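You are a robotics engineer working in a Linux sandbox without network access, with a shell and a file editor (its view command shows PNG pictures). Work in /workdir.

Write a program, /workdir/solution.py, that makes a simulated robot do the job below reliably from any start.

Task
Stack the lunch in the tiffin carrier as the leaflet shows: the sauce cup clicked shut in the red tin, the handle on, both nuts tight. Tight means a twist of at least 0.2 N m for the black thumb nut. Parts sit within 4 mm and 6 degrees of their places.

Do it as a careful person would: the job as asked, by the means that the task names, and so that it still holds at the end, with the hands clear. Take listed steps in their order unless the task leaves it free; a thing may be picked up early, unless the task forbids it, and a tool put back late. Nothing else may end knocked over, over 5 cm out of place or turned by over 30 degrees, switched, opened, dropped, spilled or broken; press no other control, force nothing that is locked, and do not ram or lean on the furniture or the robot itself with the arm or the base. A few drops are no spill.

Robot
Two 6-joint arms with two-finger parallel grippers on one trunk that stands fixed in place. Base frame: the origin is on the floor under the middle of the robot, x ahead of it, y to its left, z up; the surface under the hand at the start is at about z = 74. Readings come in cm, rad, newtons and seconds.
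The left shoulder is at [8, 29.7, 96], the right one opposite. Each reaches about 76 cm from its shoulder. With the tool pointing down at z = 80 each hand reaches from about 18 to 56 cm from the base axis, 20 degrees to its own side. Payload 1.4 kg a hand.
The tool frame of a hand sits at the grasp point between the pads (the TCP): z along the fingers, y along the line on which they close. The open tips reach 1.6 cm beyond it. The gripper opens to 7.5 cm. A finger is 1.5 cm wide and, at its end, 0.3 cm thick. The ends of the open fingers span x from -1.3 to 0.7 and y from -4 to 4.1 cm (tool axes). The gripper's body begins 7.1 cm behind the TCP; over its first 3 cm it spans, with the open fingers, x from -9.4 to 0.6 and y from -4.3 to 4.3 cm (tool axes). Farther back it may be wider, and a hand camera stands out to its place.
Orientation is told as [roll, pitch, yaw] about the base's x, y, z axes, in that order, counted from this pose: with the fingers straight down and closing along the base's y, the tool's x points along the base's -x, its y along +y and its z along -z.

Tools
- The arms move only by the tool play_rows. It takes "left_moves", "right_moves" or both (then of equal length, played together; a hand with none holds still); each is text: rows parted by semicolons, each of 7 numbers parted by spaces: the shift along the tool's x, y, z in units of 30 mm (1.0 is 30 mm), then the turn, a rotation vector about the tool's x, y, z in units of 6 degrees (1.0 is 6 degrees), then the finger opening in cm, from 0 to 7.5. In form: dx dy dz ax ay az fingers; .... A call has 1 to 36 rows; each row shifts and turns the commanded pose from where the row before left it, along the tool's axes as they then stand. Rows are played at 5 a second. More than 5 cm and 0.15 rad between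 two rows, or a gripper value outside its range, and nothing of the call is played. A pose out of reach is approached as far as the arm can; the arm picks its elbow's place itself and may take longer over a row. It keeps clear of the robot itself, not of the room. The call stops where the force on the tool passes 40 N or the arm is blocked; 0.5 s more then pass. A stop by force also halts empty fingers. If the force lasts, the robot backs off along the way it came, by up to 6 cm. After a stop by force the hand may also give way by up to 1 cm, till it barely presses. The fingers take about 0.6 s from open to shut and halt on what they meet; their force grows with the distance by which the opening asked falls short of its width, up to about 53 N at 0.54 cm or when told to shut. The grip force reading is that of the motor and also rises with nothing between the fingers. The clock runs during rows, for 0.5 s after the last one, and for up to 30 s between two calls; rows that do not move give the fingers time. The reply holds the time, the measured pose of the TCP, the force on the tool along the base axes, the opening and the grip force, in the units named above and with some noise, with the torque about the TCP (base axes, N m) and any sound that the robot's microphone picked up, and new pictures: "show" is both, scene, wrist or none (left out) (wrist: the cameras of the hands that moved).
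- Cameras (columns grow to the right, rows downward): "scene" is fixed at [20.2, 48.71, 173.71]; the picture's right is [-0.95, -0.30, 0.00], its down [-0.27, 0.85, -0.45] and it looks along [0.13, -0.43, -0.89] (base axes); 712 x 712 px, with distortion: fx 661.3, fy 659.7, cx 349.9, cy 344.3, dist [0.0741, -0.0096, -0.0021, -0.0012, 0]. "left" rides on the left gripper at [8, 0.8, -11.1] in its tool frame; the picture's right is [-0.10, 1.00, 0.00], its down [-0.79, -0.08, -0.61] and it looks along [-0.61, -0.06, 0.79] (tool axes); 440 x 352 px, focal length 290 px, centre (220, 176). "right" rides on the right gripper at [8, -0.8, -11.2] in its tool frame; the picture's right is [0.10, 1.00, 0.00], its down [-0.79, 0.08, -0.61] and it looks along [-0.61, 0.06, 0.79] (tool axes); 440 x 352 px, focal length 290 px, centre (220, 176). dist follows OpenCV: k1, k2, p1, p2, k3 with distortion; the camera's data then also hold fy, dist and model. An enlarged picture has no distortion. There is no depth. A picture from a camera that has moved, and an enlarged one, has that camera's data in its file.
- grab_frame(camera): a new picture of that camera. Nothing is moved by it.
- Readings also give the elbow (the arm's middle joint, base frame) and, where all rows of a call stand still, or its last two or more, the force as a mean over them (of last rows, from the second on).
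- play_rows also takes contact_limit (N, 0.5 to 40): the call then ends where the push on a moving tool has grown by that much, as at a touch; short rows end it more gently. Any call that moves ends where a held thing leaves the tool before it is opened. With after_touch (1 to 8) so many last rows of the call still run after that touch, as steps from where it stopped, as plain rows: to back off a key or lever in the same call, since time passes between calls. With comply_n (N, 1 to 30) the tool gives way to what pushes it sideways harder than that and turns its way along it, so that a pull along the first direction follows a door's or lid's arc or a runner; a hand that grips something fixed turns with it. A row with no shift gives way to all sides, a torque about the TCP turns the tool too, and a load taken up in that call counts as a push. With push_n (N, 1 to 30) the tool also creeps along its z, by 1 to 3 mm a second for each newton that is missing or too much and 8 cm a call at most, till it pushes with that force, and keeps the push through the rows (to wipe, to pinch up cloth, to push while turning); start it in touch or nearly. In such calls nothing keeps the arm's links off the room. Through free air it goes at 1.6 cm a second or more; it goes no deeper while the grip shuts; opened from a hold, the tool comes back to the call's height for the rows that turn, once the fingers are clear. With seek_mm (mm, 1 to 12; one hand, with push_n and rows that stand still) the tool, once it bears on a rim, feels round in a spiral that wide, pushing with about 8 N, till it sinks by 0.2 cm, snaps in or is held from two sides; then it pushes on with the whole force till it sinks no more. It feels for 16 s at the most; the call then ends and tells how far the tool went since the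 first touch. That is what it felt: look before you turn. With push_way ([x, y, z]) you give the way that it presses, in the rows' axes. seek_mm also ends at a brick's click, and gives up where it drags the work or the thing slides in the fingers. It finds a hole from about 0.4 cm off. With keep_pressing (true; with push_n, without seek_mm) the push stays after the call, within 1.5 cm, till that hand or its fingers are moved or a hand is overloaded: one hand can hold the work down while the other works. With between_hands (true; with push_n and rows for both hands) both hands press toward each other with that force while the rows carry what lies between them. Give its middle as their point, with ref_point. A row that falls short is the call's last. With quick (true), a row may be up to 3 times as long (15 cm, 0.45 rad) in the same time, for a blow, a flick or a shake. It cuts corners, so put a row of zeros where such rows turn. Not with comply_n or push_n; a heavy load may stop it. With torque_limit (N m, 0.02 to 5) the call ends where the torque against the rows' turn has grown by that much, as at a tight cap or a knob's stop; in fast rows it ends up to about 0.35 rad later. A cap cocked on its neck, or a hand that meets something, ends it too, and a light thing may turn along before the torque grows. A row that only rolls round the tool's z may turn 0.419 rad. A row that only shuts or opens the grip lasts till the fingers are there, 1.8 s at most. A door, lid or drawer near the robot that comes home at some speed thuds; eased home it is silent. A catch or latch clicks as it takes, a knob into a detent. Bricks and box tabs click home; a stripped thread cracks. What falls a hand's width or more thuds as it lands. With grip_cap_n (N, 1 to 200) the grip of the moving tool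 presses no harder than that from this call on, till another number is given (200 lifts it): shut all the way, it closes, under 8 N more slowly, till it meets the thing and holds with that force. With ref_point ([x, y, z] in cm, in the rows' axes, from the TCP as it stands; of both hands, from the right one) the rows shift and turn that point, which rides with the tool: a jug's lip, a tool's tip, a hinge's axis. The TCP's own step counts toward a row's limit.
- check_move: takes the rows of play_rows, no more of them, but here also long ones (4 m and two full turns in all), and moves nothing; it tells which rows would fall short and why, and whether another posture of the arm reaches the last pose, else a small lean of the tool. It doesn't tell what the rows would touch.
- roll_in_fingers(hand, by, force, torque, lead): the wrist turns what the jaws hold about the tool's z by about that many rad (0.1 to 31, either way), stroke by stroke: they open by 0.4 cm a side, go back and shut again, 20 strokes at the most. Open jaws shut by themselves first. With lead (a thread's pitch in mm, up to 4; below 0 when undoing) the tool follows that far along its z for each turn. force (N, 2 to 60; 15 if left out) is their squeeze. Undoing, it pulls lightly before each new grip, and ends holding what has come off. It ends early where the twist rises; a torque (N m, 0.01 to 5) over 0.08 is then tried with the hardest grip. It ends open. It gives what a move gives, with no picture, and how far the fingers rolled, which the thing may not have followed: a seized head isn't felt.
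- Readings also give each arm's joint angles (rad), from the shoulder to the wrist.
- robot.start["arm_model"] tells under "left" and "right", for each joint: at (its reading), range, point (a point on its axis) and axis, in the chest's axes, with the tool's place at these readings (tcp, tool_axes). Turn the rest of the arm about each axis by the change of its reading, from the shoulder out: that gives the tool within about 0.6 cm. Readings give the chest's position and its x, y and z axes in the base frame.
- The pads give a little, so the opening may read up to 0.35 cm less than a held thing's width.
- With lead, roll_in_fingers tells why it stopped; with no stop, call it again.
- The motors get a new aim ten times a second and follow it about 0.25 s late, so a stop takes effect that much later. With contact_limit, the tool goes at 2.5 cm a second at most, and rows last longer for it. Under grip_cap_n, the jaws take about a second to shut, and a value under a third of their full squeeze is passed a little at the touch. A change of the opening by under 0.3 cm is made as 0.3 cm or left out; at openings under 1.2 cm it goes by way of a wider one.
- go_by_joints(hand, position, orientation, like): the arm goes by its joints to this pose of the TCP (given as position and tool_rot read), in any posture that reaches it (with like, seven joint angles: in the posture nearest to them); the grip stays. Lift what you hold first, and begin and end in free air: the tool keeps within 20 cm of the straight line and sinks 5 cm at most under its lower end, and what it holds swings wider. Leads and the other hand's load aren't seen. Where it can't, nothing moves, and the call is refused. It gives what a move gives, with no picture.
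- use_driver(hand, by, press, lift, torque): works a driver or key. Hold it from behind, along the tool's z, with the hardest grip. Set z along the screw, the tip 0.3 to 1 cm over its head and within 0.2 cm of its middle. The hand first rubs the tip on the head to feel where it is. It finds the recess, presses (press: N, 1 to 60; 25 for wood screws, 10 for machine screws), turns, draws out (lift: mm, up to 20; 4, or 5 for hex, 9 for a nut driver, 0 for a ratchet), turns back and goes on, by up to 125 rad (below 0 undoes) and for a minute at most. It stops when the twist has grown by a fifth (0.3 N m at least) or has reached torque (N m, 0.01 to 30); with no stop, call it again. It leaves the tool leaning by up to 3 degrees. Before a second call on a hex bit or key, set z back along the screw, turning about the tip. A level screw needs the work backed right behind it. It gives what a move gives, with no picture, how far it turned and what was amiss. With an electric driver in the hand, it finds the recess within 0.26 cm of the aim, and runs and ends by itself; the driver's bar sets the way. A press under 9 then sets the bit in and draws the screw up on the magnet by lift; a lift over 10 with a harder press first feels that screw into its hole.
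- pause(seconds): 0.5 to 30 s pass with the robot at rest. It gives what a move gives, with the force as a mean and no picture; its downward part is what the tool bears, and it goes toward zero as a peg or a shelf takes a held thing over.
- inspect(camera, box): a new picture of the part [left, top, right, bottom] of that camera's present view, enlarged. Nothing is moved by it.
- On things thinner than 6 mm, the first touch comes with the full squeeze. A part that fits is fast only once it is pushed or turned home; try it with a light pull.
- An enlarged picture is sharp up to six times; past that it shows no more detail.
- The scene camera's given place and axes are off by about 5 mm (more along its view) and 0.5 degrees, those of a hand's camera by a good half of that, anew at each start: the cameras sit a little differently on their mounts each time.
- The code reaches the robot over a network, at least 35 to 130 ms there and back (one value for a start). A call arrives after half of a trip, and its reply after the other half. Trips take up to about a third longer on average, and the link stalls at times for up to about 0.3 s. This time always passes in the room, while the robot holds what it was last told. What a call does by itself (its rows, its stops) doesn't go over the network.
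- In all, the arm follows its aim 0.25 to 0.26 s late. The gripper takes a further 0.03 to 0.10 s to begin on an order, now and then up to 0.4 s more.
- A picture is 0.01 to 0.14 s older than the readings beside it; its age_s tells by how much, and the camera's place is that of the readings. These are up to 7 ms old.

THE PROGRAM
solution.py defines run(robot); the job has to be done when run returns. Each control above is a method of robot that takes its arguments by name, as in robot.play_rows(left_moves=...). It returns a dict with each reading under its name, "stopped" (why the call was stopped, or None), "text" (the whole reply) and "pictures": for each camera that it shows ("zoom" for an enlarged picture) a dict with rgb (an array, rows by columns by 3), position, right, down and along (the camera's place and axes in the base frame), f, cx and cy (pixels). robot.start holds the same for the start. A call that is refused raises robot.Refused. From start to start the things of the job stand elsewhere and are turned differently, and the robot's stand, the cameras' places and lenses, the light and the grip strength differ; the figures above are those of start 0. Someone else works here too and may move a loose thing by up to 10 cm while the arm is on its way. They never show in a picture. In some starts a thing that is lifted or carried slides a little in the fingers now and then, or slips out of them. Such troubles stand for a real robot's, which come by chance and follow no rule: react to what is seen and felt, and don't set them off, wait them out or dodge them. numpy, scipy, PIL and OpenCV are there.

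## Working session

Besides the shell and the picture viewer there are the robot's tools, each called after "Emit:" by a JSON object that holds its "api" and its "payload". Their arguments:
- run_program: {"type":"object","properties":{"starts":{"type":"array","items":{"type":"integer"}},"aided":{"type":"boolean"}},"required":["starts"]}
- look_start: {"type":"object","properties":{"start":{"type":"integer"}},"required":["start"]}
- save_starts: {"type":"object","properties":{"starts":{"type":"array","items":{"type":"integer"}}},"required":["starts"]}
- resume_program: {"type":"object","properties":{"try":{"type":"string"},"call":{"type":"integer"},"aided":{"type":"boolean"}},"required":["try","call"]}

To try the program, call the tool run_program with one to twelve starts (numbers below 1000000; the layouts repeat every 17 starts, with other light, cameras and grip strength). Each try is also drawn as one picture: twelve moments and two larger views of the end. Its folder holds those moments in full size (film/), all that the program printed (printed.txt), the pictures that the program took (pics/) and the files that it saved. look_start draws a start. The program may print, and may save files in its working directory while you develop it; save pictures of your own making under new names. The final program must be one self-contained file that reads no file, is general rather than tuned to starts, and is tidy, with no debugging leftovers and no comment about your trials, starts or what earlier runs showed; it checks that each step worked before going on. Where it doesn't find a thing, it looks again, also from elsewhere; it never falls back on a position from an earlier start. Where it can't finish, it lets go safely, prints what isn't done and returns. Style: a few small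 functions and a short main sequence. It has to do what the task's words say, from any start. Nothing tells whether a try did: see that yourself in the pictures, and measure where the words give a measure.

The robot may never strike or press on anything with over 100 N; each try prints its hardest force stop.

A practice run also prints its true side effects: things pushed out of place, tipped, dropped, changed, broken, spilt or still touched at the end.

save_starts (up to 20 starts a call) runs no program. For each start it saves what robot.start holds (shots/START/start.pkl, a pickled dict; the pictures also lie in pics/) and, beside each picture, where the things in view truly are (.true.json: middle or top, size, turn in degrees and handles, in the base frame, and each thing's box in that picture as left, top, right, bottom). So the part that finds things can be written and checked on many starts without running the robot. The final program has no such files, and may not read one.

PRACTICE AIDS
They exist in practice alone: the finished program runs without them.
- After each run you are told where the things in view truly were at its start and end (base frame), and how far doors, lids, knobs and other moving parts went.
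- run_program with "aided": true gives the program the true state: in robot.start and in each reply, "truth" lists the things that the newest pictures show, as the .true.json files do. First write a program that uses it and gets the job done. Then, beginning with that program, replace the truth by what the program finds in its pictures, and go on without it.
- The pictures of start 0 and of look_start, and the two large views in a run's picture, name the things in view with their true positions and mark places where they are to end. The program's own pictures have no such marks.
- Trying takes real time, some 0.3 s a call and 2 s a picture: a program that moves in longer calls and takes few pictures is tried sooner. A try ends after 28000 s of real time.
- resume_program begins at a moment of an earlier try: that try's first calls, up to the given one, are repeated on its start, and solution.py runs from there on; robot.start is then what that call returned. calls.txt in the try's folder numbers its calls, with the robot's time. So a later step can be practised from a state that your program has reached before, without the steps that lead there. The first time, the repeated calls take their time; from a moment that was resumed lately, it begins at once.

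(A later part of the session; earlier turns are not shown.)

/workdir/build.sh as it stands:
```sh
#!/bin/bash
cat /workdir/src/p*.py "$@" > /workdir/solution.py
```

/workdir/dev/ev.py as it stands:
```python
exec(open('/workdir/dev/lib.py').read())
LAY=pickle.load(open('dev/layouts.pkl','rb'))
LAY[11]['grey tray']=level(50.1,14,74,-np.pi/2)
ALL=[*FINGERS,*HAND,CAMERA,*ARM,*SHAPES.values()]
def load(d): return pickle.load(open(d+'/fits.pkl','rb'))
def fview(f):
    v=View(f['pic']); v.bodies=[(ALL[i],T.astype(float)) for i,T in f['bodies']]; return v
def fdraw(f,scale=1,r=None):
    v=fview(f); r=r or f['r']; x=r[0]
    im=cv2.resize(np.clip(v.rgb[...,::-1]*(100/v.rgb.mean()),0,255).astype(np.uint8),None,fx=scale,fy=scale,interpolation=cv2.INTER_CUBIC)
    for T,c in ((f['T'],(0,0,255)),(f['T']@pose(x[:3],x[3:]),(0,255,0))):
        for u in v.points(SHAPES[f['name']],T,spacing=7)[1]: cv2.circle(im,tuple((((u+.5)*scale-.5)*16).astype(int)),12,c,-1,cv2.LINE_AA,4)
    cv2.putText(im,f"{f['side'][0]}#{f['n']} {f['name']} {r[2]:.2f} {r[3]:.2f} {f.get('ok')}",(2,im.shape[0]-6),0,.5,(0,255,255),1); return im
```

```bash
cd /workdir && cat src/p9*.py; cat dev/dbg.py; cat dev/resume.sh; cat dev/tr.py
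```

```text
# ---------------------------------------------------------------- the steps of the job

def move_frame(world, name):
    """Draws the frame by one rod to where the hands reach its top."""
    park_both(world)
    start = world.pose(name)
    for goal in stands(world):
        carry = best_carry(world, name, start, goal, lift_of(name))
        if carry.arm:
            break
    else:
        raise Trouble('the frame is out of reach')
    arm, goal = carry.arm, goal @ carry.turn
    take(arm, name, carry.grasp)
    shift, turn = goal[:3, 3] - start[:3, 3], wrap(yaw_of(goal) - yaw_of(start))
    way = [pose(shift * t) @ start @ level(0, 0, 0, turn * t) @ carry.grasp
           for t in np.linspace(0, 1, 2 + int(np.linalg.norm(shift) + 14 * abs(turn)))]
    arm.move(raised(way[0], 1.2), 0.5)
    arm.play([raised(T, 1.2) for T in way])
    arm.move(way[-1], 0.4)
    let_go(arm, name, goal)
    world.errors.loosen(name, 2 * RESTING)
    watch(arm, [name])
    if not borne_out(world.look(arm, stack(world)).values()):
        find(world, name, goal[:3, 3], 10)
    if gap(world.pose(name), goal)[0] > 2.5:
        raise Trouble('the frame did not come along')


def seated(world, name):
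    """Whether a part sits in its place, as far as it has been measured."""
    T, seat = world.pose(name), seat_pose(world, name)
    aside = min(miss(world, name, seat @ turn)[0] for turn in alike(name))
    return aside < 0.4 and -0.9 < T[2, 3] - seat[2, 3] < 0.25 and T[2, 2] > np.cos(5.5 * DEG)


def seat_part(world, name):
    """Takes a part, lines it up over its seat and lets it down there."""
    carry, seat = watched_carry(world, name), SEATS[name]
    arm, (high, low) = carry.arm, seat.stations
    world.errors.loosen('frame', RESTING / 2)
    seen = world.look(world.other(arm), stack(world)).values()
    if False in seen and not borne_out(seen):
        raise Trouble('the frame is not where it was')
    world.look(world.other(arm), seat.marks, stack(world))
    pick_up(arm, name, carry.grasp)
    go(arm, tool_for(arm, name, seat_pose(world, name, high) @ carry.turn))
    world.errors.loosen(name, HELD)
    line_up(carry, name, high, 0.25)
    line_up(carry, name, low, 0.06)
    if seat.base == 'frame':
        descend(carry, name, low - np.array([0.5, 1.1, 1.9]), 0.7)
        low -= 1.9
    descend(carry, name, [*spread(low, seat.height + 0.6, 4)[1:], *seat.height + np.array([0.2, 0, 0])], 0.4)
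    let_go(arm, name, seat_pose(world, name) @ carry.turn, 'frame')
    if not confirm(arm, name, lambda: seated(world, name)):
        raise Trouble(f'the {name} does not sit right')
    T = world.pose(name)
    world.put(name, level(*T[:2, 3], seat_pose(world, name)[2, 3], yaw_of(T)), SEATED, 'frame')


def press_cap(world):
    """Presses the cap home with the shut fingers, harder each time until it snaps."""
    _, arm, G, _ = best_carry(world, 'cap', world.pose('cap'), world.pose('cap'), lift_of('cap'))
    if not arm:
        raise Trouble('the cap is out of reach')
    park(world.other(arm))
    G = pose((0, 0, SHAPES['cap'].height + 0.6) - apply(G, (0, 0, 1.6))) @ G
    approach(arm, 'cap', G, GRIPS['cap'].opening)
    arm.fingers(0, grip_cap_n=200)
    over = arm.tool()
    for force in (12, 20, 30):
        if not world.clicked:
            arm.play([], rest=15, push_n=force, push_way=(-over[2, :3]).round(3).tolist())
    if not world.clicked:
        arm.move(raised(over, -3), 0.1, contact_limit=35)
    arm.settle(raised(over, 5), 0.3)
    spread_fingers(arm)
    if not world.clicked:
        raise Trouble('the cap did not click shut')


def install(world, name):
    if name not in stack(world) or not seated(world, name):
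        seat_part(world, name)
    if name == 'cap' and not world.clicked:
        press_cap(world)


def turn_nut(arm, nut, grasps):
    """Makes one stroke, goes back with open fingers and measures the nut again. Tells whether the twist stopped it."""
    world = arm.world
    upright = lambda: level(*world.pose(nut)[:3, 3], yaw_of(world.pose('frame')))
    arm.settle(upright() @ grasps[0], 0.06)
    grip(arm, nut)
    forth = [raised(upright() @ G, -0.002 * i) for i, G in enumerate(grasps)]
    stopped = arm.play(forth[1:], torque_limit=TIGHT)
    arm.fingers(NUT_GRIP.opening)
    arm.play(forth[np.argmin([gap(arm.tool(), T)[1] for T in forth])::-1])
    world.errors.loosen(nut, CREPT)
    for slack in (RESTING / 4, RESTING):
        world.errors.loosen('frame', slack)
        if borne_out(world.look(arm, [nut, 'handle'], stack(world)).values()):
            return stopped
    raise Trouble(f'the {nut} is not where it was')


def tighten(world, nut, other):
    """Screws a nut down until the twist has stopped two strokes in a row. The other hand holds the other nut meanwhile."""
    for name in (nut, other):
        install(world, name)
        world.put(name, level(*world.pose(name)[:3, 3], yaw_of(world.pose('frame'))), SEATED, 'frame')
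    park_both(world)
    arm, grasps, hold = plan_turning(world, nut, other)
    approach(world.other(arm), other, hold, NUT_GRIP.opening)
    grip(world.other(arm), other)
    approach(arm, nut, grasps[0], NUT_GRIP.opening)
    tight = any(turn_nut(arm, nut, grasps) and turn_nut(arm, nut, grasps) for _ in range(700 // len(grasps)))
    free_hands(world)
    if not tight or world.pose(nut)[2, 3] > seat_pose(world, nut, NUT_DOWN + 0.3)[2, 3]:
        raise Trouble(f'the {nut} did not come down tight')


# ---------------------------------------------------------------- when a step goes wrong

def free_hands(world):
    """Puts back what the hands hold and parks them."""
    for arm in world.arms.values():
        if arm.opening == 0 and not world.load(arm):
            arm.fingers(min(arm.width + 1.2, OPEN))
    for arm in world.arms.values():
        for name in world.load(arm):
            if arm.width > 0.12 and name != 'frame':
                arm.withdraw()
                set_down(arm, name, world.homes[name])
            else:
                T = world.pose(name)
                let_go(arm, name, T if over_seat(world, name) else level(*T[:2, 3], world.floor(name, T[:3, 3]), yaw_of(T)))
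        arm.withdraw()
        spread_fingers(arm)
    park_both(world)


def over_seat(world, name):
    return name in SEATS and np.linalg.norm((world.pose(name) - seat_pose(world, name))[:2, 3]) < 2


def find_stack(world):
    """Measures the frame and what is on it anew, ever farther from where it was."""
    world.errors.cov *= 2
    place = world.pose('frame')[:3, 3]
    arm = nearest_arm(world, place)
    for slack in (2, 6, 12):
        watch(arm, ['frame'], elsewhere=slack > 2)
        world.errors.loosen('frame', slack * RESTING * (1, 1, 0, 0, 0, 1))
        if borne_out(world.look(arm, stack(world)).values()):
            return
    if set(stack(world)) & set(SEATS):
        raise Trouble('the carrier is not to be seen')
    find(world, 'frame', place, 12)


def find_part(world, name):
    """Looks for a part on its seat if it was last there, else on the table around."""
    last, seen = world.pose(name), False
    if over_seat(world, name):
        arm = nearest_arm(world, last[:3, 3])
        world.put(name, level(*seat_pose(world, name)[:3, 3], yaw_of(last)), HELD * (1, 1, 2, 0.7, 0.7, 1), 'frame')
        for attempt in range(3):
            watch(arm, [name], elsewhere=attempt > 0)
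            seen = sight(world, name, [arm], SEATS[name].marks)[0] or seen
    if not seen:
        find(world, name, last[:3, 3], 12)


def persist(world, step, *names):
    """Does a step; after a trouble it frees the hands, looks again and repeats it. Tells whether it came off."""
    for arm in world.arms.values():
        arm.tried = []
    for attempt in range(6):
        try:
            if attempt:
                free_hands(world)
            if attempt and names:
                find_stack(world)
                for name in sorted(set(names) & set(SEATS)):
                    find_part(world, name)
            step(world, *names)
            return True
        except (Trouble, world.robot.Refused) as trouble:
            print(f'Trouble: {trouble}')
    return False


STEPS = [(survey,), (move_frame, 'frame'), *((install, name) for name in SEATS), (tighten, *NUTS), (tighten, *NUTS[::-1])]


def run(robot):
    world = World(robot)
    undone = list(itertools.dropwhile(lambda step: persist(world, *step), STEPS))
    persist(world, free_hands)
    for step, *names in undone:
        print('Not done:', step.__name__, *names[:1])


import pickle, time, base64, zlib, traceback
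FITS = []; _state = dict(n=0, call=0); _logf = []
def log(*a): _logf.append(f"{_state['call']:4d} " + ' '.join(str(x) for x in a))
np.set_printoptions(precision=2, suppress=True, linewidth=200)
_view0 = Arm.view
def _view(self, picture):
    v = _view0(self, picture); v.picture = picture; _state['n'] += 1; v.n = _state['n']; v.side = self.side; return v
Arm.view = _view
_fit0 = View.fit
def _fit(self, shape, T, S):
    r = _fit0(self, shape, T, S); self.last = r
    if r[3] > 0.14: FITS.append(dict(n=self.n, call=_state['call'], side=self.side, pic=self.picture, name=self.name, T=T, S=S, r=r, bodies=self.tags, world=self.eye @ T @ pose(r[0][:3], r[0][3:]), mode=_state.get('mode')))
    return r
View.fit = _fit
_ALL = [*FINGERS, *HAND, CAMERA, *ARM, *SHAPES.values()]
_aim0 = World.aim
def _aim(self, view, arm, name):
    _aim0(self, view, arm, name); view.name = name; view.eye = arm.eye()
    view.tags = [([i for i, b in enumerate(_ALL) if b is body][0], T.astype(np.float32)) for body, T in view.bodies]
World.aim = _aim
_meas0 = World.measure
def _meas(self, view, arm, name):
    _state['mode'] = 'measure'; r = _meas0(self, view, arm, name); _state['mode'] = 'search'
    if r is not None: FITS[-1]['ok'] = r; log(f'    see {arm.side[0]}#{view.n} {name} {r} hits {view.last[2]:.2f} share {view.last[3]:.2f} x {view.last[0][:3]} {np.degrees(view.last[0][3:]).round(1)}')
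    return r
World.measure = _meas
_move0 = Arm.move
def _move(self, T, *a, **k):
    s = self.tool(); r = _move0(self, T, *a, **k); e = self.tool()
    log(f'   move {self.side[0]} by {T[:3,3]-s[:3,3]} err {e[:3,3]-T[:3,3]} {np.degrees(twist(inv(T)@e)[3:]).round(1)} F {self.robot.last.get(self.side+"_wrist_force")} w {self.width}'); return r
Arm.move = _move
def _fmt(a):
    if isinstance(a, (str, int, bool)) or a is None: return str(a)
    if isinstance(a, (float, np.floating)): return f'{a:.3f}'
    if isinstance(a, np.bool_): return str(a)
    if isinstance(a, Arm): return a.side
    if isinstance(a, Carry): return f'Carry({a.cost:.1f} {a.arm and a.arm.side} tilt {np.degrees(np.arccos(-a.grasp[2,2])) if a.arm else 0:.0f})'
    if isinstance(a, np.ndarray) and a.shape == (4, 4): return f'{a[:3,3]}/{np.degrees(yaw_of(a)):.0f}'
    if isinstance(a, np.ndarray): return str(a)
    if isinstance(a, (tuple, list)) and len(a) < 5: return '(' + ','.join(map(_fmt, a)) + ')'
    return '.'
_miss0 = miss
def _trace(name, before=False):
    f = globals().get(name)
    if not f: return
    def g(*a, **k):
        args = ' '.join(x for x in map(_fmt, a) if x != '.')
        if before: log(f'> {name} {args}')
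        try: r = f(*a, **k)
        except Trouble as e:
            if not getattr(e, 'told', 0): log(f'TROUBLE in {name}: {e}'); e.told = 1; _state.get('world') and checkpoint(_state['world'], 'trouble%d' % _state['call'])
            raise
        if not before: log(f'  {name} {args} -> {_fmt(r)}')
        return r
    g.__name__ = name; globals()[name] = g
for _n in 'approach check_hold let_go move_frame set_down within_reach post_watcher line_up descend find seat_part press_cap tighten free_hands find_stack find_part confirm go grip'.split(): _trace(_n, True)
for _n in 'miss sight carry_to_seat relay watch turn_nut'.split(): _trace(_n)
_doubt0 = World.doubt
def _doubt(self, a, b):
    r = _doubt0(self, a, b); log(f'  doubt {r:.3f}'); return r
World.doubt = _doubt
def dump():
    open('log.txt', 'w').write('\n'.join(_logf) + '\n'); pickle.dump(FITS, open('fits.pkl', 'wb'))
def checkpoint(w, tag):
    arms = {s: {k: v for k, v in a.__dict__.items() if k not in ('world', 'robot', 'errors', 'lens')} for s, a in w.arms.items()}
    lens = {s: dict(f=a.lens.f, cx=a.lens.centre[0] + .5, cy=a.lens.centre[1] + .5) for s, a in w.arms.items()}
    extra = {k: v for k, v in w.__dict__.items() if k not in ('robot', 'errors', 'arms')}
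    pickle.dump(dict(call=_state['call'], errors=w.errors.__dict__, arms=arms, lens=lens, extra=extra), open(f'cp_{tag}.pkl', 'wb')); log('CHECKPOINT', tag)
def restore(robot, d):
    w = World.__new__(World); w.robot = robot; w.errors = Filter(); w.errors.__dict__.update(d['errors']); w.__dict__.update(d['extra']); w.arms = {}
    for s, x in d['arms'].items():
        a = w.arms[s] = Arm.__new__(Arm); a.__dict__.update(x); a.world, a.robot, a.errors = w, robot, w.errors
        a.lens = View(dict(rgb=np.ones((352, 440, 3), np.uint8), **d['lens'][s]))
    _state['call'] = d['call']; _state['world'] = w
    return w
class Spy:
    def __init__(s, robot): s.robot = robot; s.start = robot.start; s.Refused = robot.Refused
    def __getattr__(s, k):
        f = getattr(s.robot, k)
        def g(**a):
            r = f(**a); _state['call'] += 1
            snd = r.get('sound') or [l for l in r['text'].split('\n') if 'sound' in l.lower() or 'heard' in l.lower()]
            if r.get('stopped') or snd: log('  !!', k, r.get('stopped'), snd)
            if 'out of reach' in r['text']: log('  !! SHORT', [l[-110:] for l in r['text'].split('\n') if 'out of reach' in l])
            if 'torque_limit' in a: log('  turn', r['right_torque' if 'right_moves' in a else 'left_torque'], r['right_wrist_force' if 'right_moves' in a else 'left_wrist_force'], 'other', r['left_wrist_force' if 'right_moves' in a else 'right_wrist_force'])
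            s.last = r
            return r
        return g
def tell(spy, *names):
    r = spy.grab_frame(camera='scene')
    log('TRUTH', [(t['name'], t['centre'], t['foot_top_z'], t['yaw'], t.get('tilt')) for t in r.get('truth') or [] if any(n in t['name'] for n in names)])
def guarded(f):
    t = time.process_time()
    try: f()
    except Trouble as e: print('TROUBLE', e)
    except Exception: print(traceback.format_exc()[-700:])
    finally:
        dump(); print('cpu', round(time.process_time() - t), 'calls', _state['call'])
_route0 = Arm.route
def _route(self, T):
    self.last_goal = T; r = _route0(self, T)
    if not r: log(f'  no route {self.side} {self.polar(self.tool())} -> {self.polar(T)}')
    return r
Arm.route = _route

_seated0 = seated
def seated(w, n):
    global miss
    m = miss; miss = _miss0; r = _seated0(w, n); miss = m
    log('  seated', n, r, (inv(seat_pose(w, n)) @ w.pose(n))[:3, 3], 'tilt %.1f' % np.degrees(np.arccos(min(1, w.pose(n)[2, 2])))); return r
_plan0 = plan_turning
def plan_turning(w, n, o):
    r = _plan0(w, n, o); log('  turning', r[0].side, len(r[1]), 'hold tilt %.0f' % np.degrees(np.arccos(-r[2][2, 2]))); return r
STEPS = [(globals()[s[0].__name__], *s[1:]) for s in STEPS]
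_persist0 = persist
def persist(w, step, *names):
    _state['world'] = w; i = [k for k, s in enumerate(STEPS) if s == (step, *names)]
    if i: checkpoint(w, 'step%d' % i[0])
    if step is move_frame: log('SURVEY', {n: _fmt(w.pose(n)) for n in w.things})
    return _persist0(w, step, *names)
_run0 = run
def run(robot, first=0):
    global World
    spy = Spy(robot)
    if 'CP' in globals():
        w = restore(spy, CP); first = FIRST
        for a in w.arms.values(): a.read(robot.start if 'left_position' in robot.start else robot.pause(seconds=0.5))
    else: w = World(spy)
    def go():
        undone = list(itertools.dropwhile(lambda step: persist(w, *step), STEPS[first:])); persist(w, free_hands)
        print('UNDONE' if undone else 'ALL DONE', [(s[0].__name__, *s[1:]) for s in undone][:1])
    guarded(go)
#!/bin/bash
# resume.sh RUN TAG exp.py
python3 - "$1" "$2" <<'P' > /tmp/cp_embed.py
import sys,pickle,base64,zlib
b=open(f'/workdir/runs/{sys.argv[1]}/cp_{sys.argv[2]}.pkl','rb').read()
print('CP=pickle.loads(zlib.decompress(base64.b64decode(%r)))'%base64.b64encode(zlib.compress(b)).decode())
print('call',pickle.loads(b)['call'],file=sys.stderr)
P
cd /workdir; ./build.sh dev/dbg.py /tmp/cp_embed.py $3
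import sys,re
# tr.py RUN k back : compact view of the k-th trouble
L=open(f'/workdir/runs/{sys.argv[1]}/log.txt').read().split('\n'); k=int(sys.argv[2]); back=int(sys.argv[3])
i=[j for j,l in enumerate(L) if 'TROUBLE' in l][k] if k<50 else [j for j,l in enumerate(L) if l[:4].strip() and int(l[:4])<=k][-1]
c=int(L[i][:4]); out=[]; last=None
for l in L[:i+1]:
    if not l[:4].strip() or int(l[:4])<c-back: continue
    m=re.match(r'\s*\d+\s+see (\S+) (.*) (True|False) hits (\S+) share (\S+)',l)
    if m:
        t=f"{m[2].replace(' tin','').replace('first ','1').replace('second ','2')} {m[3][0]}{m[4][1:] if m[4][0]=='0' else '1'}/{m[5][1:3] if m[5][0]=='0' else '1'}"
        if m[1]==last: out[-1]+=', '+t
        else: out.append(f'{l[:4]} {m[1]} '+t)
        last=m[1]; continue
    last=None
    if 'sight' in l: continue
    l=re.sub(r'Carry\(.*?\)','',l); l=re.sub(r'\s+',' ',l)
    if ' move ' in l: l=l.split(' err')[0]+' F'+l.split(' F')[1]
    out.append(l[:120])
print('\n'.join(out))
```

```bash
cd /workdir && grep -n TROUBLE runs/028_start90/log.txt runs/028_start96/log.txt; python3 dev/tr.py 028_start90 0 6; echo ----; python3 dev/tr.py 028_start90 1 12; echo; ls runs/028_start90 | head -40
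```

```text
runs/028_start90/log.txt:97:  62 TROUBLE in seat_part: the frame is not where it was
runs/028_start90/log.txt:503: 268 TROUBLE in seat_part: the seat of the cup cannot be watched
runs/028_start90/log.txt:539: 281 TROUBLE in seat_part: the frame is not where it was
runs/028_start90/log.txt:572: 296 TROUBLE in seat_part: the frame is not where it was
runs/028_start96/log.txt:409: 236 TROUBLE in line_up: the green tin could not be lined up
runs/028_start96/log.txt:1144: 591 TROUBLE in go: stopped in row 10 (right hand): the held thing left the tool; the commanded pose is now the measured one
runs/028_start96/log.txt:1201: 627 TROUBLE in find: the handle is not to be seen
runs/028_start96/log.txt:1254: 655 TROUBLE in find: the handle is not to be seen
runs/028_start96/log.txt:1309: 679 TROUBLE in find: the handle is not to be seen
runs/028_start96/log.txt:1370: 709 TROUBLE in find: the handle is not to be seen
runs/028_start96/log.txt:1425: 740 TROUBLE in find: the handle is not to be seen
 57 watch right (frame) -> True
  58 r#36 frame T.84/.8, 1rod T.97/1, 2rod T1/1
 58 CHECKPOINT step2
 58 > seat_part yellow tin
 58 > within_reach yellow tin
 59 carry_to_seat yellow tin [38.51 2.98 74.39]/90 -> 
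 59 > post_watcher yellow tin
  62 l#37 frame T.85/1, 1rod F.68/1, 2rod F.68/1
 62 TROUBLE in seat_part: the frame is not where it was
----
 256 move r by [ 0.06 0.07 -0.13] F [-1.8, -0.5, 0.5] w 0.34
 257 move r by [ 0.09 0.02 -0.05] F [-5.6, -3.1, 1.1] w 0.34
 257 > confirm right red tin
 258 r#107 red T.88/.6, frame T.86/.1, 1rod T1/1
 259 l#108 red T.92/.6, frame T.79/.3, green T.88/.4, yellow T.98/.3, 1rod F.68/1
 259 miss red tin [ 36.29 -18.12 83.75]/121 -> (0.117,0.100)
 259 > let_go right red tin [ 36.29 -18.12 83.75]/121 frame
 261 move r by [0. 0. 4.] F [-0.2, -0.7, -2.8] w 2.45
 262 > confirm right red tin
 263 r#109 red T.79/.7, frame T.87/.1, 1rod T.98/1
 264 l#110 red T.93/.8, frame T.88/.3, green T.89/.4, yellow T.96/.3, 1rod T.75/1
 264 seated red tin True [0.05 0.08 0.1 ] tilt 0.2
 264 CHECKPOINT step5
 264 > seat_part cup
 264 > within_reach cup
 268 carry_to_seat cup [36.89 16.37 74.41]/0 -> 
 268 > post_watcher cup
 268 > within_reach cup
 268 carry_to_seat cup [36.89 16.37 74.41]/0 -> 
 268 > post_watcher cup
 268 > within_reach cup
 268 carry_to_seat cup [36.89 16.37 74.41]/0 -> 
 268 > post_watcher cup
 268 > within_reach cup
 268 carry_to_seat cup [36.89 16.37 74.41]/0 -> 
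 268 > post_watcher cup
 268 > within_reach cup
 268 carry_to_seat cup [36.89 16.37 74.41]/0 -> 
 268 > post_watcher cup
 268 > within_reach cup
 268 carry_to_seat cup [36.89 16.37 74.41]/0 -> 
 268 > post_watcher cup
 268 TROUBLE in seat_part: the seat of the cup cannot be watched

calls.txt
cp_step0.pkl
cp_step1.pkl
cp_step10.pkl
cp_step11.pkl
cp_step12.pkl
cp_step2.pkl
cp_step3.pkl
cp_step4.pkl
cp_step5.pkl
cp_step6.pkl
cp_step7.pkl
cp_step8.pkl
cp_step9.pkl
cp_trouble268.pkl
cp_trouble281.pkl
cp_trouble296.pkl
cp_trouble62.pkl
film
film.png
fits.pkl
log.txt
pics
printed.txt
solution.py
```

```bash
cd /workdir && sed -n 503,590p runs/028_start90/log.txt | cut -c1-150 | grep -v ' move ' | sed 's/ x \[.*//' ; cat dev/show.py; cat dev/simcp.py
```

```text
 268 TROUBLE in seat_part: the seat of the cup cannot be watched
 268 CHECKPOINT trouble268
 268 > free_hands 
 268 > find_stack 
 270   watch right (frame) -> True
 271     see r#111 frame True hits 0.65 share 0.61
 271     see r#111 red tin True hits 0.60 share 0.76
 271     see r#111 yellow tin False hits 0.33 share 0.53
 271     see r#111 green tin False hits 0.47 share 0.40
 271     see r#111 second rod True hits 1.00 share 1.00
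 271     see r#111 first rod True hits 0.92 share 0.55
 271 > find_part cup
 271 > find cup [36.91 16.38 74.41] 12
 276     see l#113 yellow tin False hits 0.49 share 0.50
 276     see l#113 red tin True hits 0.72 share 0.53
 276     see l#113 green tin True hits 0.79 share 0.31
 276     see l#113 grey tray True hits 1.00 share 0.79
 276     see l#113 cap True hits 1.00 share 1.00
 276     see l#113 first nut True hits 1.00 share 0.54
 276     see l#113 second nut True hits 1.00 share 1.00
 276     see l#113 frame False hits 0.58 share 0.48
 276     see l#113 first rod True hits 1.00 share 1.00
 277     see l#114 cup True hits 0.99 share 1.00
 277 > seat_part cup
 277 > within_reach cup
 278   carry_to_seat cup [36.89 16.41 74.4 ]/-0 -> Carry(6.3 right tilt 20)
 278 > post_watcher Carry(6.3 right tilt 20) cup
 278 > within_reach cup
 278   carry_to_seat cup [36.89 16.41 74.4 ]/-0 -> Carry(7.0 right tilt 30)
 278 > post_watcher Carry(7.0 right tilt 30) cup
 281     see l#115 red tin True hits 0.63 share 0.91
 281     see l#115 frame False hits 0.56 share 0.57
 281     see l#115 green tin False hits 0.29 share 0.44
 281     see l#115 yellow tin False hits 0.27 share 0.42
 281     see l#115 first rod True hits 0.74 share 1.00
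 281     see l#115 second rod False hits 0.06 share 1.00
 281 TROUBLE in seat_part: the frame is not where it was
 281 CHECKPOINT trouble281
 281 > free_hands 
 283 > find_stack 
 285   watch right (frame) -> True
 286     see r#116 frame True hits 0.71 share 0.63
 286     see r#116 red tin False hits 0.43 share 0.84
 286     see r#116 yellow tin False hits 0.37 share 0.47
 286     see r#116 green tin False hits 0.44 share 0.37
 286     see r#116 second rod True hits 0.92 share 1.00
 286     see r#116 first rod True hits 0.92 share 0.55
 286 > find_part cup
 286 > find cup [36.87 16.42 74.4 ] 12
 291     see l#118 yellow tin False hits 0.49 share 0.46
 291     see l#118 red tin True hits 0.73 share 0.53
 291     see l#118 green tin False hits 0.41 share 0.34
 291     see l#118 grey tray True hits 1.00 share 0.80
 291     see l#118 cap True hits 1.00 share 1.00
 291     see l#118 first nut True hits 1.00 share 0.81
 291     see l#118 second nut True hits 1.00 share 1.00
 291     see l#118 frame False hits 0.30 share 0.48
 291     see l#118 first rod False hits 0.67 share 1.00
 292     see l#119 cup True hits 0.98 share 1.00
 292 > seat_part cup
 292 > within_reach cup
 293   carry_to_seat cup [36.84 16.43 74.4 ]/-0 -> Carry(5.3 left tilt 30)
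 293 > post_watcher Carry(5.3 left tilt 30) cup
 296     see r#120 red tin False hits 0.37 share 0.96
 296     see r#120 frame True hits 0.64 share 0.40
 296     see r#120 green tin False hits 0.35 share 0.30
 296     see r#120 yellow tin False hits 0.19 share 0.29
 296     see r#120 first rod True hits 0.93 share 1.00
 296     see r#120 second rod False hits 0.61 share 1.00
 296 TROUBLE in seat_part: the frame is not where it was
 296 CHECKPOINT trouble296
 296 > free_hands 
 298 > find_stack 
 300   watch right (frame) -> True
 301     see r#121 frame True hits 0.82 share 0.64
 301     see r#121 red tin False hits 0.51 share 0.83
 301     see r#121 yellow tin True hits 0.84 share 0.45
 301     see r#121 green tin True hits 0.82 share 0.37
 301     see r#121 second rod True hits 1.00 share 1.00
 301     see r#121 first rod True hits 0.92 share 0.55
 301 > find_part cup
 301 > find cup [36.79 16.43 74.4 ] 12
 306     see l#123 yellow tin True hits 0.82 share 0.43
 306     see l#123 red tin True hits 0.84 share 0.49
 306     see l#123 green tin True hits 0.89 share 0.34
 306     see l#123 grey tray True hits 1.00 share 0.78
 306     see l#123 cap True hits 1.00 share 1.00
 306     see l#123 first nut True hits 1.00 share 0.50
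exec(open('/workdir/dev/ev.py').read())
def pics(d,ns,scale=1,cols=3,out='/tmp/f.png',names=None):
    F=load(d); ims=[]
    for n in ns:
        fs=[f for f in F if f['n']==n and f['mode']=='measure' and (not names or f['name'] in names)]
        if not fs: continue
        v=fview(fs[0]); im=cv2.resize(np.clip(v.rgb[...,::-1]*(100/v.rgb.mean()),0,255).astype(np.uint8),(440*scale,352*scale),interpolation=cv2.INTER_CUBIC); k=440*scale/v.rgb.shape[1]
        for i,f in enumerate(fs):
            v=fview(f); x=f['r'][0]
            for u in v.points(SHAPES[f['name']],f['T']@pose(x[:3],x[3:]),spacing=7)[1]: cv2.circle(im,tuple((((u+.5)*k-.5)*16).astype(int)),10,(0,255,0) if f.get('ok') else (0,0,255) if f.get('ok') is not None else (255,128,0),-1,cv2.LINE_AA,4)
            cv2.putText(im,f"{f['side'][0]}#{n} {f['name']} {f['r'][2]:.2f} {f['r'][3]:.2f}",(2,12+12*i),0,.4,(0,255,255),1)
        ims.append(im)
    ims+=[ims[0]*0]*(-len(ims)%cols); cv2.imwrite(out,np.vstack([np.hstack(ims[i:i+cols]) for i in range(0,len(ims),cols)]))
if __name__=='__main__': pics('runs/'+sys.argv[1],[int(a) for a in sys.argv[4:]],int(sys.argv[2]),int(sys.argv[3]))
__name__='x'
exec(open('/workdir/dev/sim.py').read())
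def simcp(k,path=None):
    r=SimRobot(k%17); w=restore(Spy(r),pickle.load(open(path or f'/tmp/cp_sim{k}.pkl','rb'))); r.world=w
    for s,a in w.arms.items(): r.T[s]=a.reading; r.w[s]=a.width
    return w
def why(a,T,n=12):
    w=a.world; cl=w.obstacles(a); load=a.cargo(); s,g=a.polar(a.tool()),a.polar(T); print(a.side,s,'->',g,'other',w.other(a).polar(w.other(a).tool()))
    P=[a.from_polar(*(s+(g-s)*t)) for t in np.linspace(0,1,n)]
    print('  room ',np.array([joint_room(a.solve(p)) for p in P])); print('  clear',np.array([cl(a.solve(p),a.width,load) for p in P])); print('  q',a.q,a.solve(T))
```

```bash
cd /workdir && python3 dev/show.py 028_start90 1 3 37 110 111 115 116 120
```

```text
(no output)
```

View /tmp/f.png

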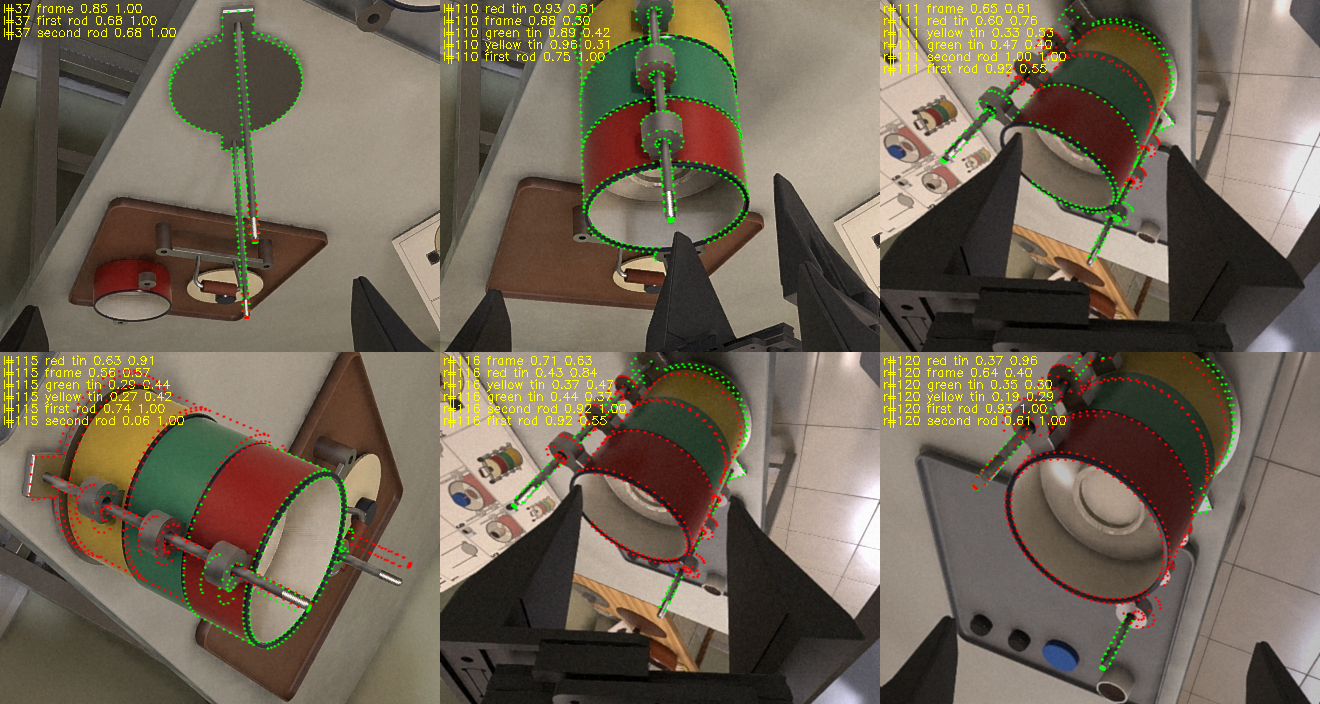

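```bash
cd /workdir && for d in runs/02[0-8]_start*; do [ -f $d/log.txt ] || continue; awk -v d=${d#runs/} '/> (check_hold|approach)/{thing=$0} /TROUBLE/{sub(/^ *[0-9]+ TROUBLE in /,""); t=thing; sub(/.*> (check_hold|approach) (left|right) /,"",t); split(t,a," "); print d, substr($0,1,90), "| last:", a[1], a[2]}' $d/log.txt; done | sed 's/the commanded pose.*|/|/; s/stopped in row//' | cut -c1-140; ls runs | sed 's/_.*//' | uniq -c | tr '\n' ' '
```

```text
023_start52 move_frame: the frame did not come along | last: frame [
023_start53 line_up: the green tin could not be lined up | last: green tin
023_start53 descend: the red tin was caught on its way down | last: red tin
023_start53 approach: the cup is not where it was | last: cup [-0.31
023_start54 line_up: the yellow tin could not be lined up | last: yellow tin
023_start54 approach: the lid is not where it was | last: lid [-0.45
023_start57 approach: the red tin is not where it was | last: red tin
023_start57 seat_part:  5 (right hand): the held thing left the tool; | last: lid [-0.59
023_start59 find: the grey tray is not to be seen | last:  
023_start60 seat_part:  5 (left hand): the held thing left the tool; | last: green tin
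023_start60 go:  10 (right hand): the held thing left the tool; | last: red tin
023_start60 line_up: the red tin could not be lined up | last: red tin
023_start61 approach: the second nut is not where it was | last: second nut
023_start64 line_up: the green tin could not be lined up | last: green tin
023_start66 descend: the first nut was caught on its way down | last: first nut
023_start67 descend: the yellow tin was caught on its way down | last: yellow tin
023_start67 line_up: the green tin could not be lined up | last: green tin
023_start67 check_hold: the cup has slipped | last: cup 
024_start68 tighten: the first nut did not come down tight | last: first nut
024_start69 approach: the lid is not where it was | last: lid [-0.59
024_start70 approach: the red tin is not where it was | last: red tin
024_start70 go:  5 (right hand): the held thing left the tool; | last: red tin
024_start72 approach: the first nut is not where it was | last: first nut
024_start72 line_up: the second nut could not be lined up | last: second nut
024_start73 grip: the fingers missed the green tin | last: green tin
024_start73 grip: the fingers missed the green tin | last: green tin
024_start75 find: the yellow tin is not to be seen | last:  
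024_start75 find: the yellow tin is not to be seen | last:  
024_start75 find: the yellow tin is not to be seen | last:  
024_start75 find: the yellow tin is not to be seen | last:  
024_start75 find: the yellow tin is not to be seen | last:  
024_start75 find: the yellow tin is not to be seen | last:  
024_start80 go:  6 (left hand): the held thing left the tool; | last: yellow tin
028_start87 approach: the lid is not where it was | last: lid [-0.5
028_start89 seat_part:  5 (right hand): the held thing left the tool; | last: green tin
028_start90 seat_part: the frame is not where it was | last: frame [-6.87
028_start90 seat_part: the seat of the cup cannot be watched | last: red tin
028_start90 seat_part: the frame is not where it was | last: red tin
028_start90 seat_part: the frame is not where it was | last: red tin
028_start93 approach: the red tin is not where it was | last: red tin
028_start95 approach: the second nut is not where it was | last: second nut
028_start96 line_up: the green tin could not be lined up | last: green tin
028_start96 go:  10 (right hand): the held thing left the tool; | last: handle 
028_start96 find: the handle is not to be seen | last: handle 
028_start96 find: the handle is not to be seen | last: handle 
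028_start96 find: the handle is not to be seen | last: handle 
028_start96 find: the handle is not to be seen | last: handle 
028_start96 find: the handle is not to be seen | last: handle 
028_start98 approach: the red tin is not where it was | last: red tin
      1 002       1 003       1 004       1 005       1 006      12 007       6 008       3 009       2 010       6 011       4 012      12 013       1 016       1 017       1 018      12 019       1 020       1 021       1 022      12 023      12 024       1 025       2 026       1 027      12 028 
```

```bash
cd /workdir && python3 dev/tr.py 028_start96 0 62 | tail -75; grep -n '#111' runs/028_start90/log.txt | cut -c1-140; sed -n 1130,1160p runs/028_start96/log.txt | cut -c1-170
```

```text
 181 move l by [ 0.12 -0.17 0.15] F [0.3, 1.4, -4.9] w 0.36
 182 move l by [ 0.05 -0.08 0.04] F [-4.0, 6.5, -5.2] w 0.36
 183 move l by [-0.12 0.1 -0.27] F [3.0, -4.8, -1.7] w 0.36
 184 l#78 green T.91/.5
 185 r#79 yellow T.87/.7, frame T.86/.4, green T.91/.5, 2rod T1/.5
 185 doubt 0.073
 185 miss green tin [ 37.68 -12.25 90.34]/122 -> (0.124,0.248)
 186 move l by [ 0.08 -0.09 0.21] F [-1.6, 1.6, -5.8] w 0.36
 187 move l by [-0.06 -0.11 0.08] F [-4.7, 7.3, -6.4] w 0.36
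 188 move l by [-0.07 0.24 -0.42] F [1.8, -1.5, -1.3] w 0.36
 189 move l by [-0.07 0.09 -0.19] F [4.1, -5.2, -0.9] w 0.36
 190 move l by [ 0.07 -0.11 0.34] F [-2.2, 3.6, -6.8] w 0.36
 191 l#80 green T.91/.5
 192 r#81 yellow T.89/.7, frame T.88/.4, green T.91/.5, 2rod T1/.5
 192 doubt 0.074
 192 miss green tin [ 37.7 -12.25 90.34]/122 -> (0.038,0.176)
 193 move l by [-0.01 -0.01 0.15] F [-2.3, 4.7, -6.1] w 0.36
 194 move l by [-0.13 0.2 -0.25] F [2.7, -4.0, -0.8] w 0.36
 195 move l by [-0.15 -0.09 0.06] F [5.5, -8.2, -0.4] w 0.36
 196 move l by [ 0.17 -0.06 0.23] F [0.4, -0.5, -4.5] w 0.36
 197 move l by [ 0.06 -0.1 0.23] F [-2.9, 4.6, -5.7] w 0.36
 198 l#82 green T.92/.5
 199 r#83 yellow T.90/.7, frame T.87/.5, green T.91/.5, 2rod T1/.6
 199 doubt 0.075
 199 miss green tin [ 37.71 -12.24 90.34]/122 -> (0.156,0.214)
 200 move l by [-0.06 0.12 -0.19] F [1.9, -4.2, -4.1] w 0.36
 201 move l by [ 0.21 -0.17 0.3 ] F [4.3, -6.9, -1.9] w 0.36
 202 move l by [-0.03 -0.05 -0.12] F [-2.2, 4.5, -5.7] w 0.36
 203 l#84 green T.92/.5
 204 r#85 yellow T.89/.7, frame T.88/.4, green T.89/.4, 2rod T1/.6
 204 doubt 0.071
 204 miss green tin [ 37.72 -12.24 90.34]/122 -> (0.091,0.129)
 205 move l by [-0.05 -0.03 -0.11] F [3.8, -6.1, -0.4] w 0.36
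 206 move l by [0. 0.08 0.01] F [2.1, -3.9, -3.8] w 0.36
 207 move l by [-0.06 0.16 -0.09] F [-1.8, 2.1, -5.5] w 0.36
 208 move l by [ 0.06 -0.1 0.15] F [-3.2, 4.6, -6.6] w 0.36
 209 move l by [-0.06 0. -0.2 ] F [-3.8, 5.0, -5.6] w 0.36
 210 l#86 green T.92/.5
 211 r#87 yellow T.88/.7, frame T.84/.4, green T.89/.5, 2rod T1/.6
 211 doubt 0.073
 211 miss green tin [ 37.73 -12.24 90.34]/122 -> (0.056,0.297)
 212 move l by [-0.04 -0.02 -0.29] F [1.3, -1.4, -1.4] w 0.36
 213 move l by [ 0.12 -0.13 0.05] F [-3.1, 5.6, -6.7] w 0.36
 214 move l by [0.09 0.01 0.2 ] F [4.0, -6.6, -1.5] w 0.36
 215 move l by [-0.05 -0.13 0.19] F [-3.9, 5.9, -6.3] w 0.36
 216 move l by [-0.06 0.16 -0.09] F [-0.7, 2.2, -4.3] w 0.36
 217 l#88 green T.93/.5
 218 r#89 yellow T.91/.7, frame T.88/.5, green T.89/.5, 2rod T1/.6
 218 doubt 0.072
 218 miss green tin [ 37.73 -12.24 90.34]/122 -> (0.235,0.225)
 219 move l by [-0.06 0.17 -0.17] F [3.7, -5.8, -1.5] w 0.36
 220 move l by [-0.12 -0.06 0.04] F [0.3, 0.2, -4.6] w 0.36
 221 l#90 green T.94/.5
 222 r#91 yellow T.89/.7, frame T.87/.4, green T.90/.5, 2rod T1/.5
 222 doubt 0.066
 222 miss green tin [ 37.74 -12.23 90.34]/122 -> (0.103,0.066)
 223 move l by [0.06 0.04 0.06] F [5.6, -7.7, -0.6] w 0.36
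 224 move l by [ 0.15 -0.08 0.1 ] F [-4.5, 4.9, -6.1] w 0.36
 225 move l by [-0.03 0.09 -0.29] F [-0.9, 1.4, -2.8] w 0.36
 226 move l by [-0.01 0.07 -0.17] F [1.6, -2.4, -1.4] w 0.36
 227 move l by [ 0.08 -0.13 0.11] F [2.3, -4.8, -1.3] w 0.36
 228 l#92 green T.93/.5
 229 r#93 yellow T.89/.7, frame T.89/.4, green T.90/.5, 2rod T1/.5
 229 doubt 0.069
 229 miss green tin [ 37.75 -12.23 90.34]/122 -> (0.069,0.247)
 230 move l by [0.05 0. 0.23] F [1.4, -0.1, -5.2] w 0.36
 231 move l by [-0.01 -0.04 0.14] F [-4.4, 7.0, -6.7] w 0.36
 232 move l by [-0.06 0.19 -0.46] F [-2.4, 2.1, -2.8] w 0.36
 233 move l by [-0.04 -0.02 -0.11] F [3.9, -5.4, -1.2] w 0.36
 234 move l by [ 0.11 -0.02 0.35] F [0.7, -0.3, -6.3] w 0.36
 235 l#94 green T.94/.5
 236 r#95 yellow T.89/.7, frame T.86/.4, green T.90/.5, 2rod T1/.5
 236 doubt 0.069
 236 miss green tin [ 37.76 -12.22 90.34]/122 -> (0.046,0.293)
 236 TROUBLE in line_up: the green tin could not be lined up
508: 271     see r#111 frame True hits 0.65 share 0.61 x [ 0.14 -0.7  -0.08] [-0.1  0.1  5.7]
509: 271     see r#111 red tin True hits 0.60 share 0.76 x [ 0.08  0.41 -0.12] [-0.1  0.1  0.2]
510: 271     see r#111 yellow tin False hits 0.33 share 0.53 x [-0.02  0.01 -0.05] [-0.  -0.  -0.3]
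511: 271     see r#111 green tin False hits 0.47 share 0.40 x [ 0.09 -0.06 -0.06] [-0.   0.  -0.2]
512: 271     see r#111 second rod True hits 1.00 share 1.00 x [0.08 0.52 0.13] [ 0.   0.1 -0.1]
513: 271     see r#111 first rod True hits 0.92 share 0.55 x [ 1.11 -1.94 -0.52] [-0.  0.  0.]
 579 > approach right handle [0.52 0.1  7.77]/-3 5.000
 580 > go right [ 50.9  -39.35  86.62]/163
 582    move r by [ 0.02 -0.49  0.06] err [ 0.02 -0.15 -0.11] [-0.1  0.2  0.5] F [-6.6, 2.4, -0.7] w 4.96
 583     see r#206 handle True hits 0.96 share 0.55 x [ 0.34 -0.01 -0.03] [ 0.2 -0.2  0. ]
 584    move r by [-0.29  0.26 -1.62] err [0.01 0.17 0.03] [-0.1  0.3  0. ] F [2.8, -1.2, 0.1] w 4.96
 585     see r#207 handle True hits 0.97 share 0.58 x [-0.03 -0.14  0.06] [0.1 0.  0.3]
 586    move r by [ 0.06 -0.04 -2.79] err [ 0.16 -0.12  0.14] [ 0.  -0.4  0.1] F [0.0, -0.4, 1.6] w 4.96
 587    move r by [-0.16  0.12 -0.14] err [ 0.06 -0.02  0.01] [-0.  -0.2 -0.3] F [-0.2, 0.3, 2.3] w 4.96
 587 > grip right handle
 589    move r by [0. 0. 3.] err [-0.16  0.09 -0.31] [ 0.   0.7 -0. ] F [0.0, 0.2, -3.7] w 1.51
 589 > check_hold right handle
 590   sight handle (right) -> (None,False)
 590 > go right [ 36.98 -12.28 103.  ]/120
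 591   !! play_rows stopped in row 10 (right hand): the held thing left the tool; the commanded pose is now the measured one []
 591 TROUBLE in go: stopped in row 10 (right hand): the held thing left the tool; the commanded pose is now the measured one
 591 CHECKPOINT trouble591
 591 > free_hands 
 591 > let_go right handle [ 46.79 -33.7   74.4 ]/140
 593    move r by [0. 0. 4.] err [-0.13  0.08 -0.18] [ 0.   0.1 -0.1] F [-4.6, 0.4, -2.2] w 5.05
 597 > find_stack 
 599   watch right (frame) -> True
 600     see r#209 frame True hits 0.82 share 0.66 x [-0.06 -0.04 -0.  ] [-0.1  0.2  0.2]
 600     see r#209 lid True hits 0.98 share 0.76 x [0.06 0.08 0.01] [-0.2  0.1 -0.1]
 600     see r#209 yellow tin True hits 0.91 share 0.53 x [-0.01 -0.   -0.  ] [ 0.1  0.  -0.1]
 600     see r#209 green tin True hits 0.93 share 0.48 x [ 0.01 -0.02 -0.04] [-0.  0. -0.]
 600     see r#209 red tin True hits 0.94 share 0.34 x [-0.01 -0.01 -0.01] [ 0.  0. -0.]
 600     see r#209 second rod True hits 1.00 share 1.00 x [0.07 0.17 0.08] [-0.  0. -0.]
 600     see r#209 first rod True hits 0.88 share 0.57 x [ 0.92 -3.13 -1.55] [-0.  0. -0.]
 600 > find_part handle
 600 > find handle [ 46.79 -33.7   74.4 ] 12
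 601     see r#210 green tin True hits 0.96 share 0.48 x [-0.   -0.02 -0.02] [0. 0. 0.]
```

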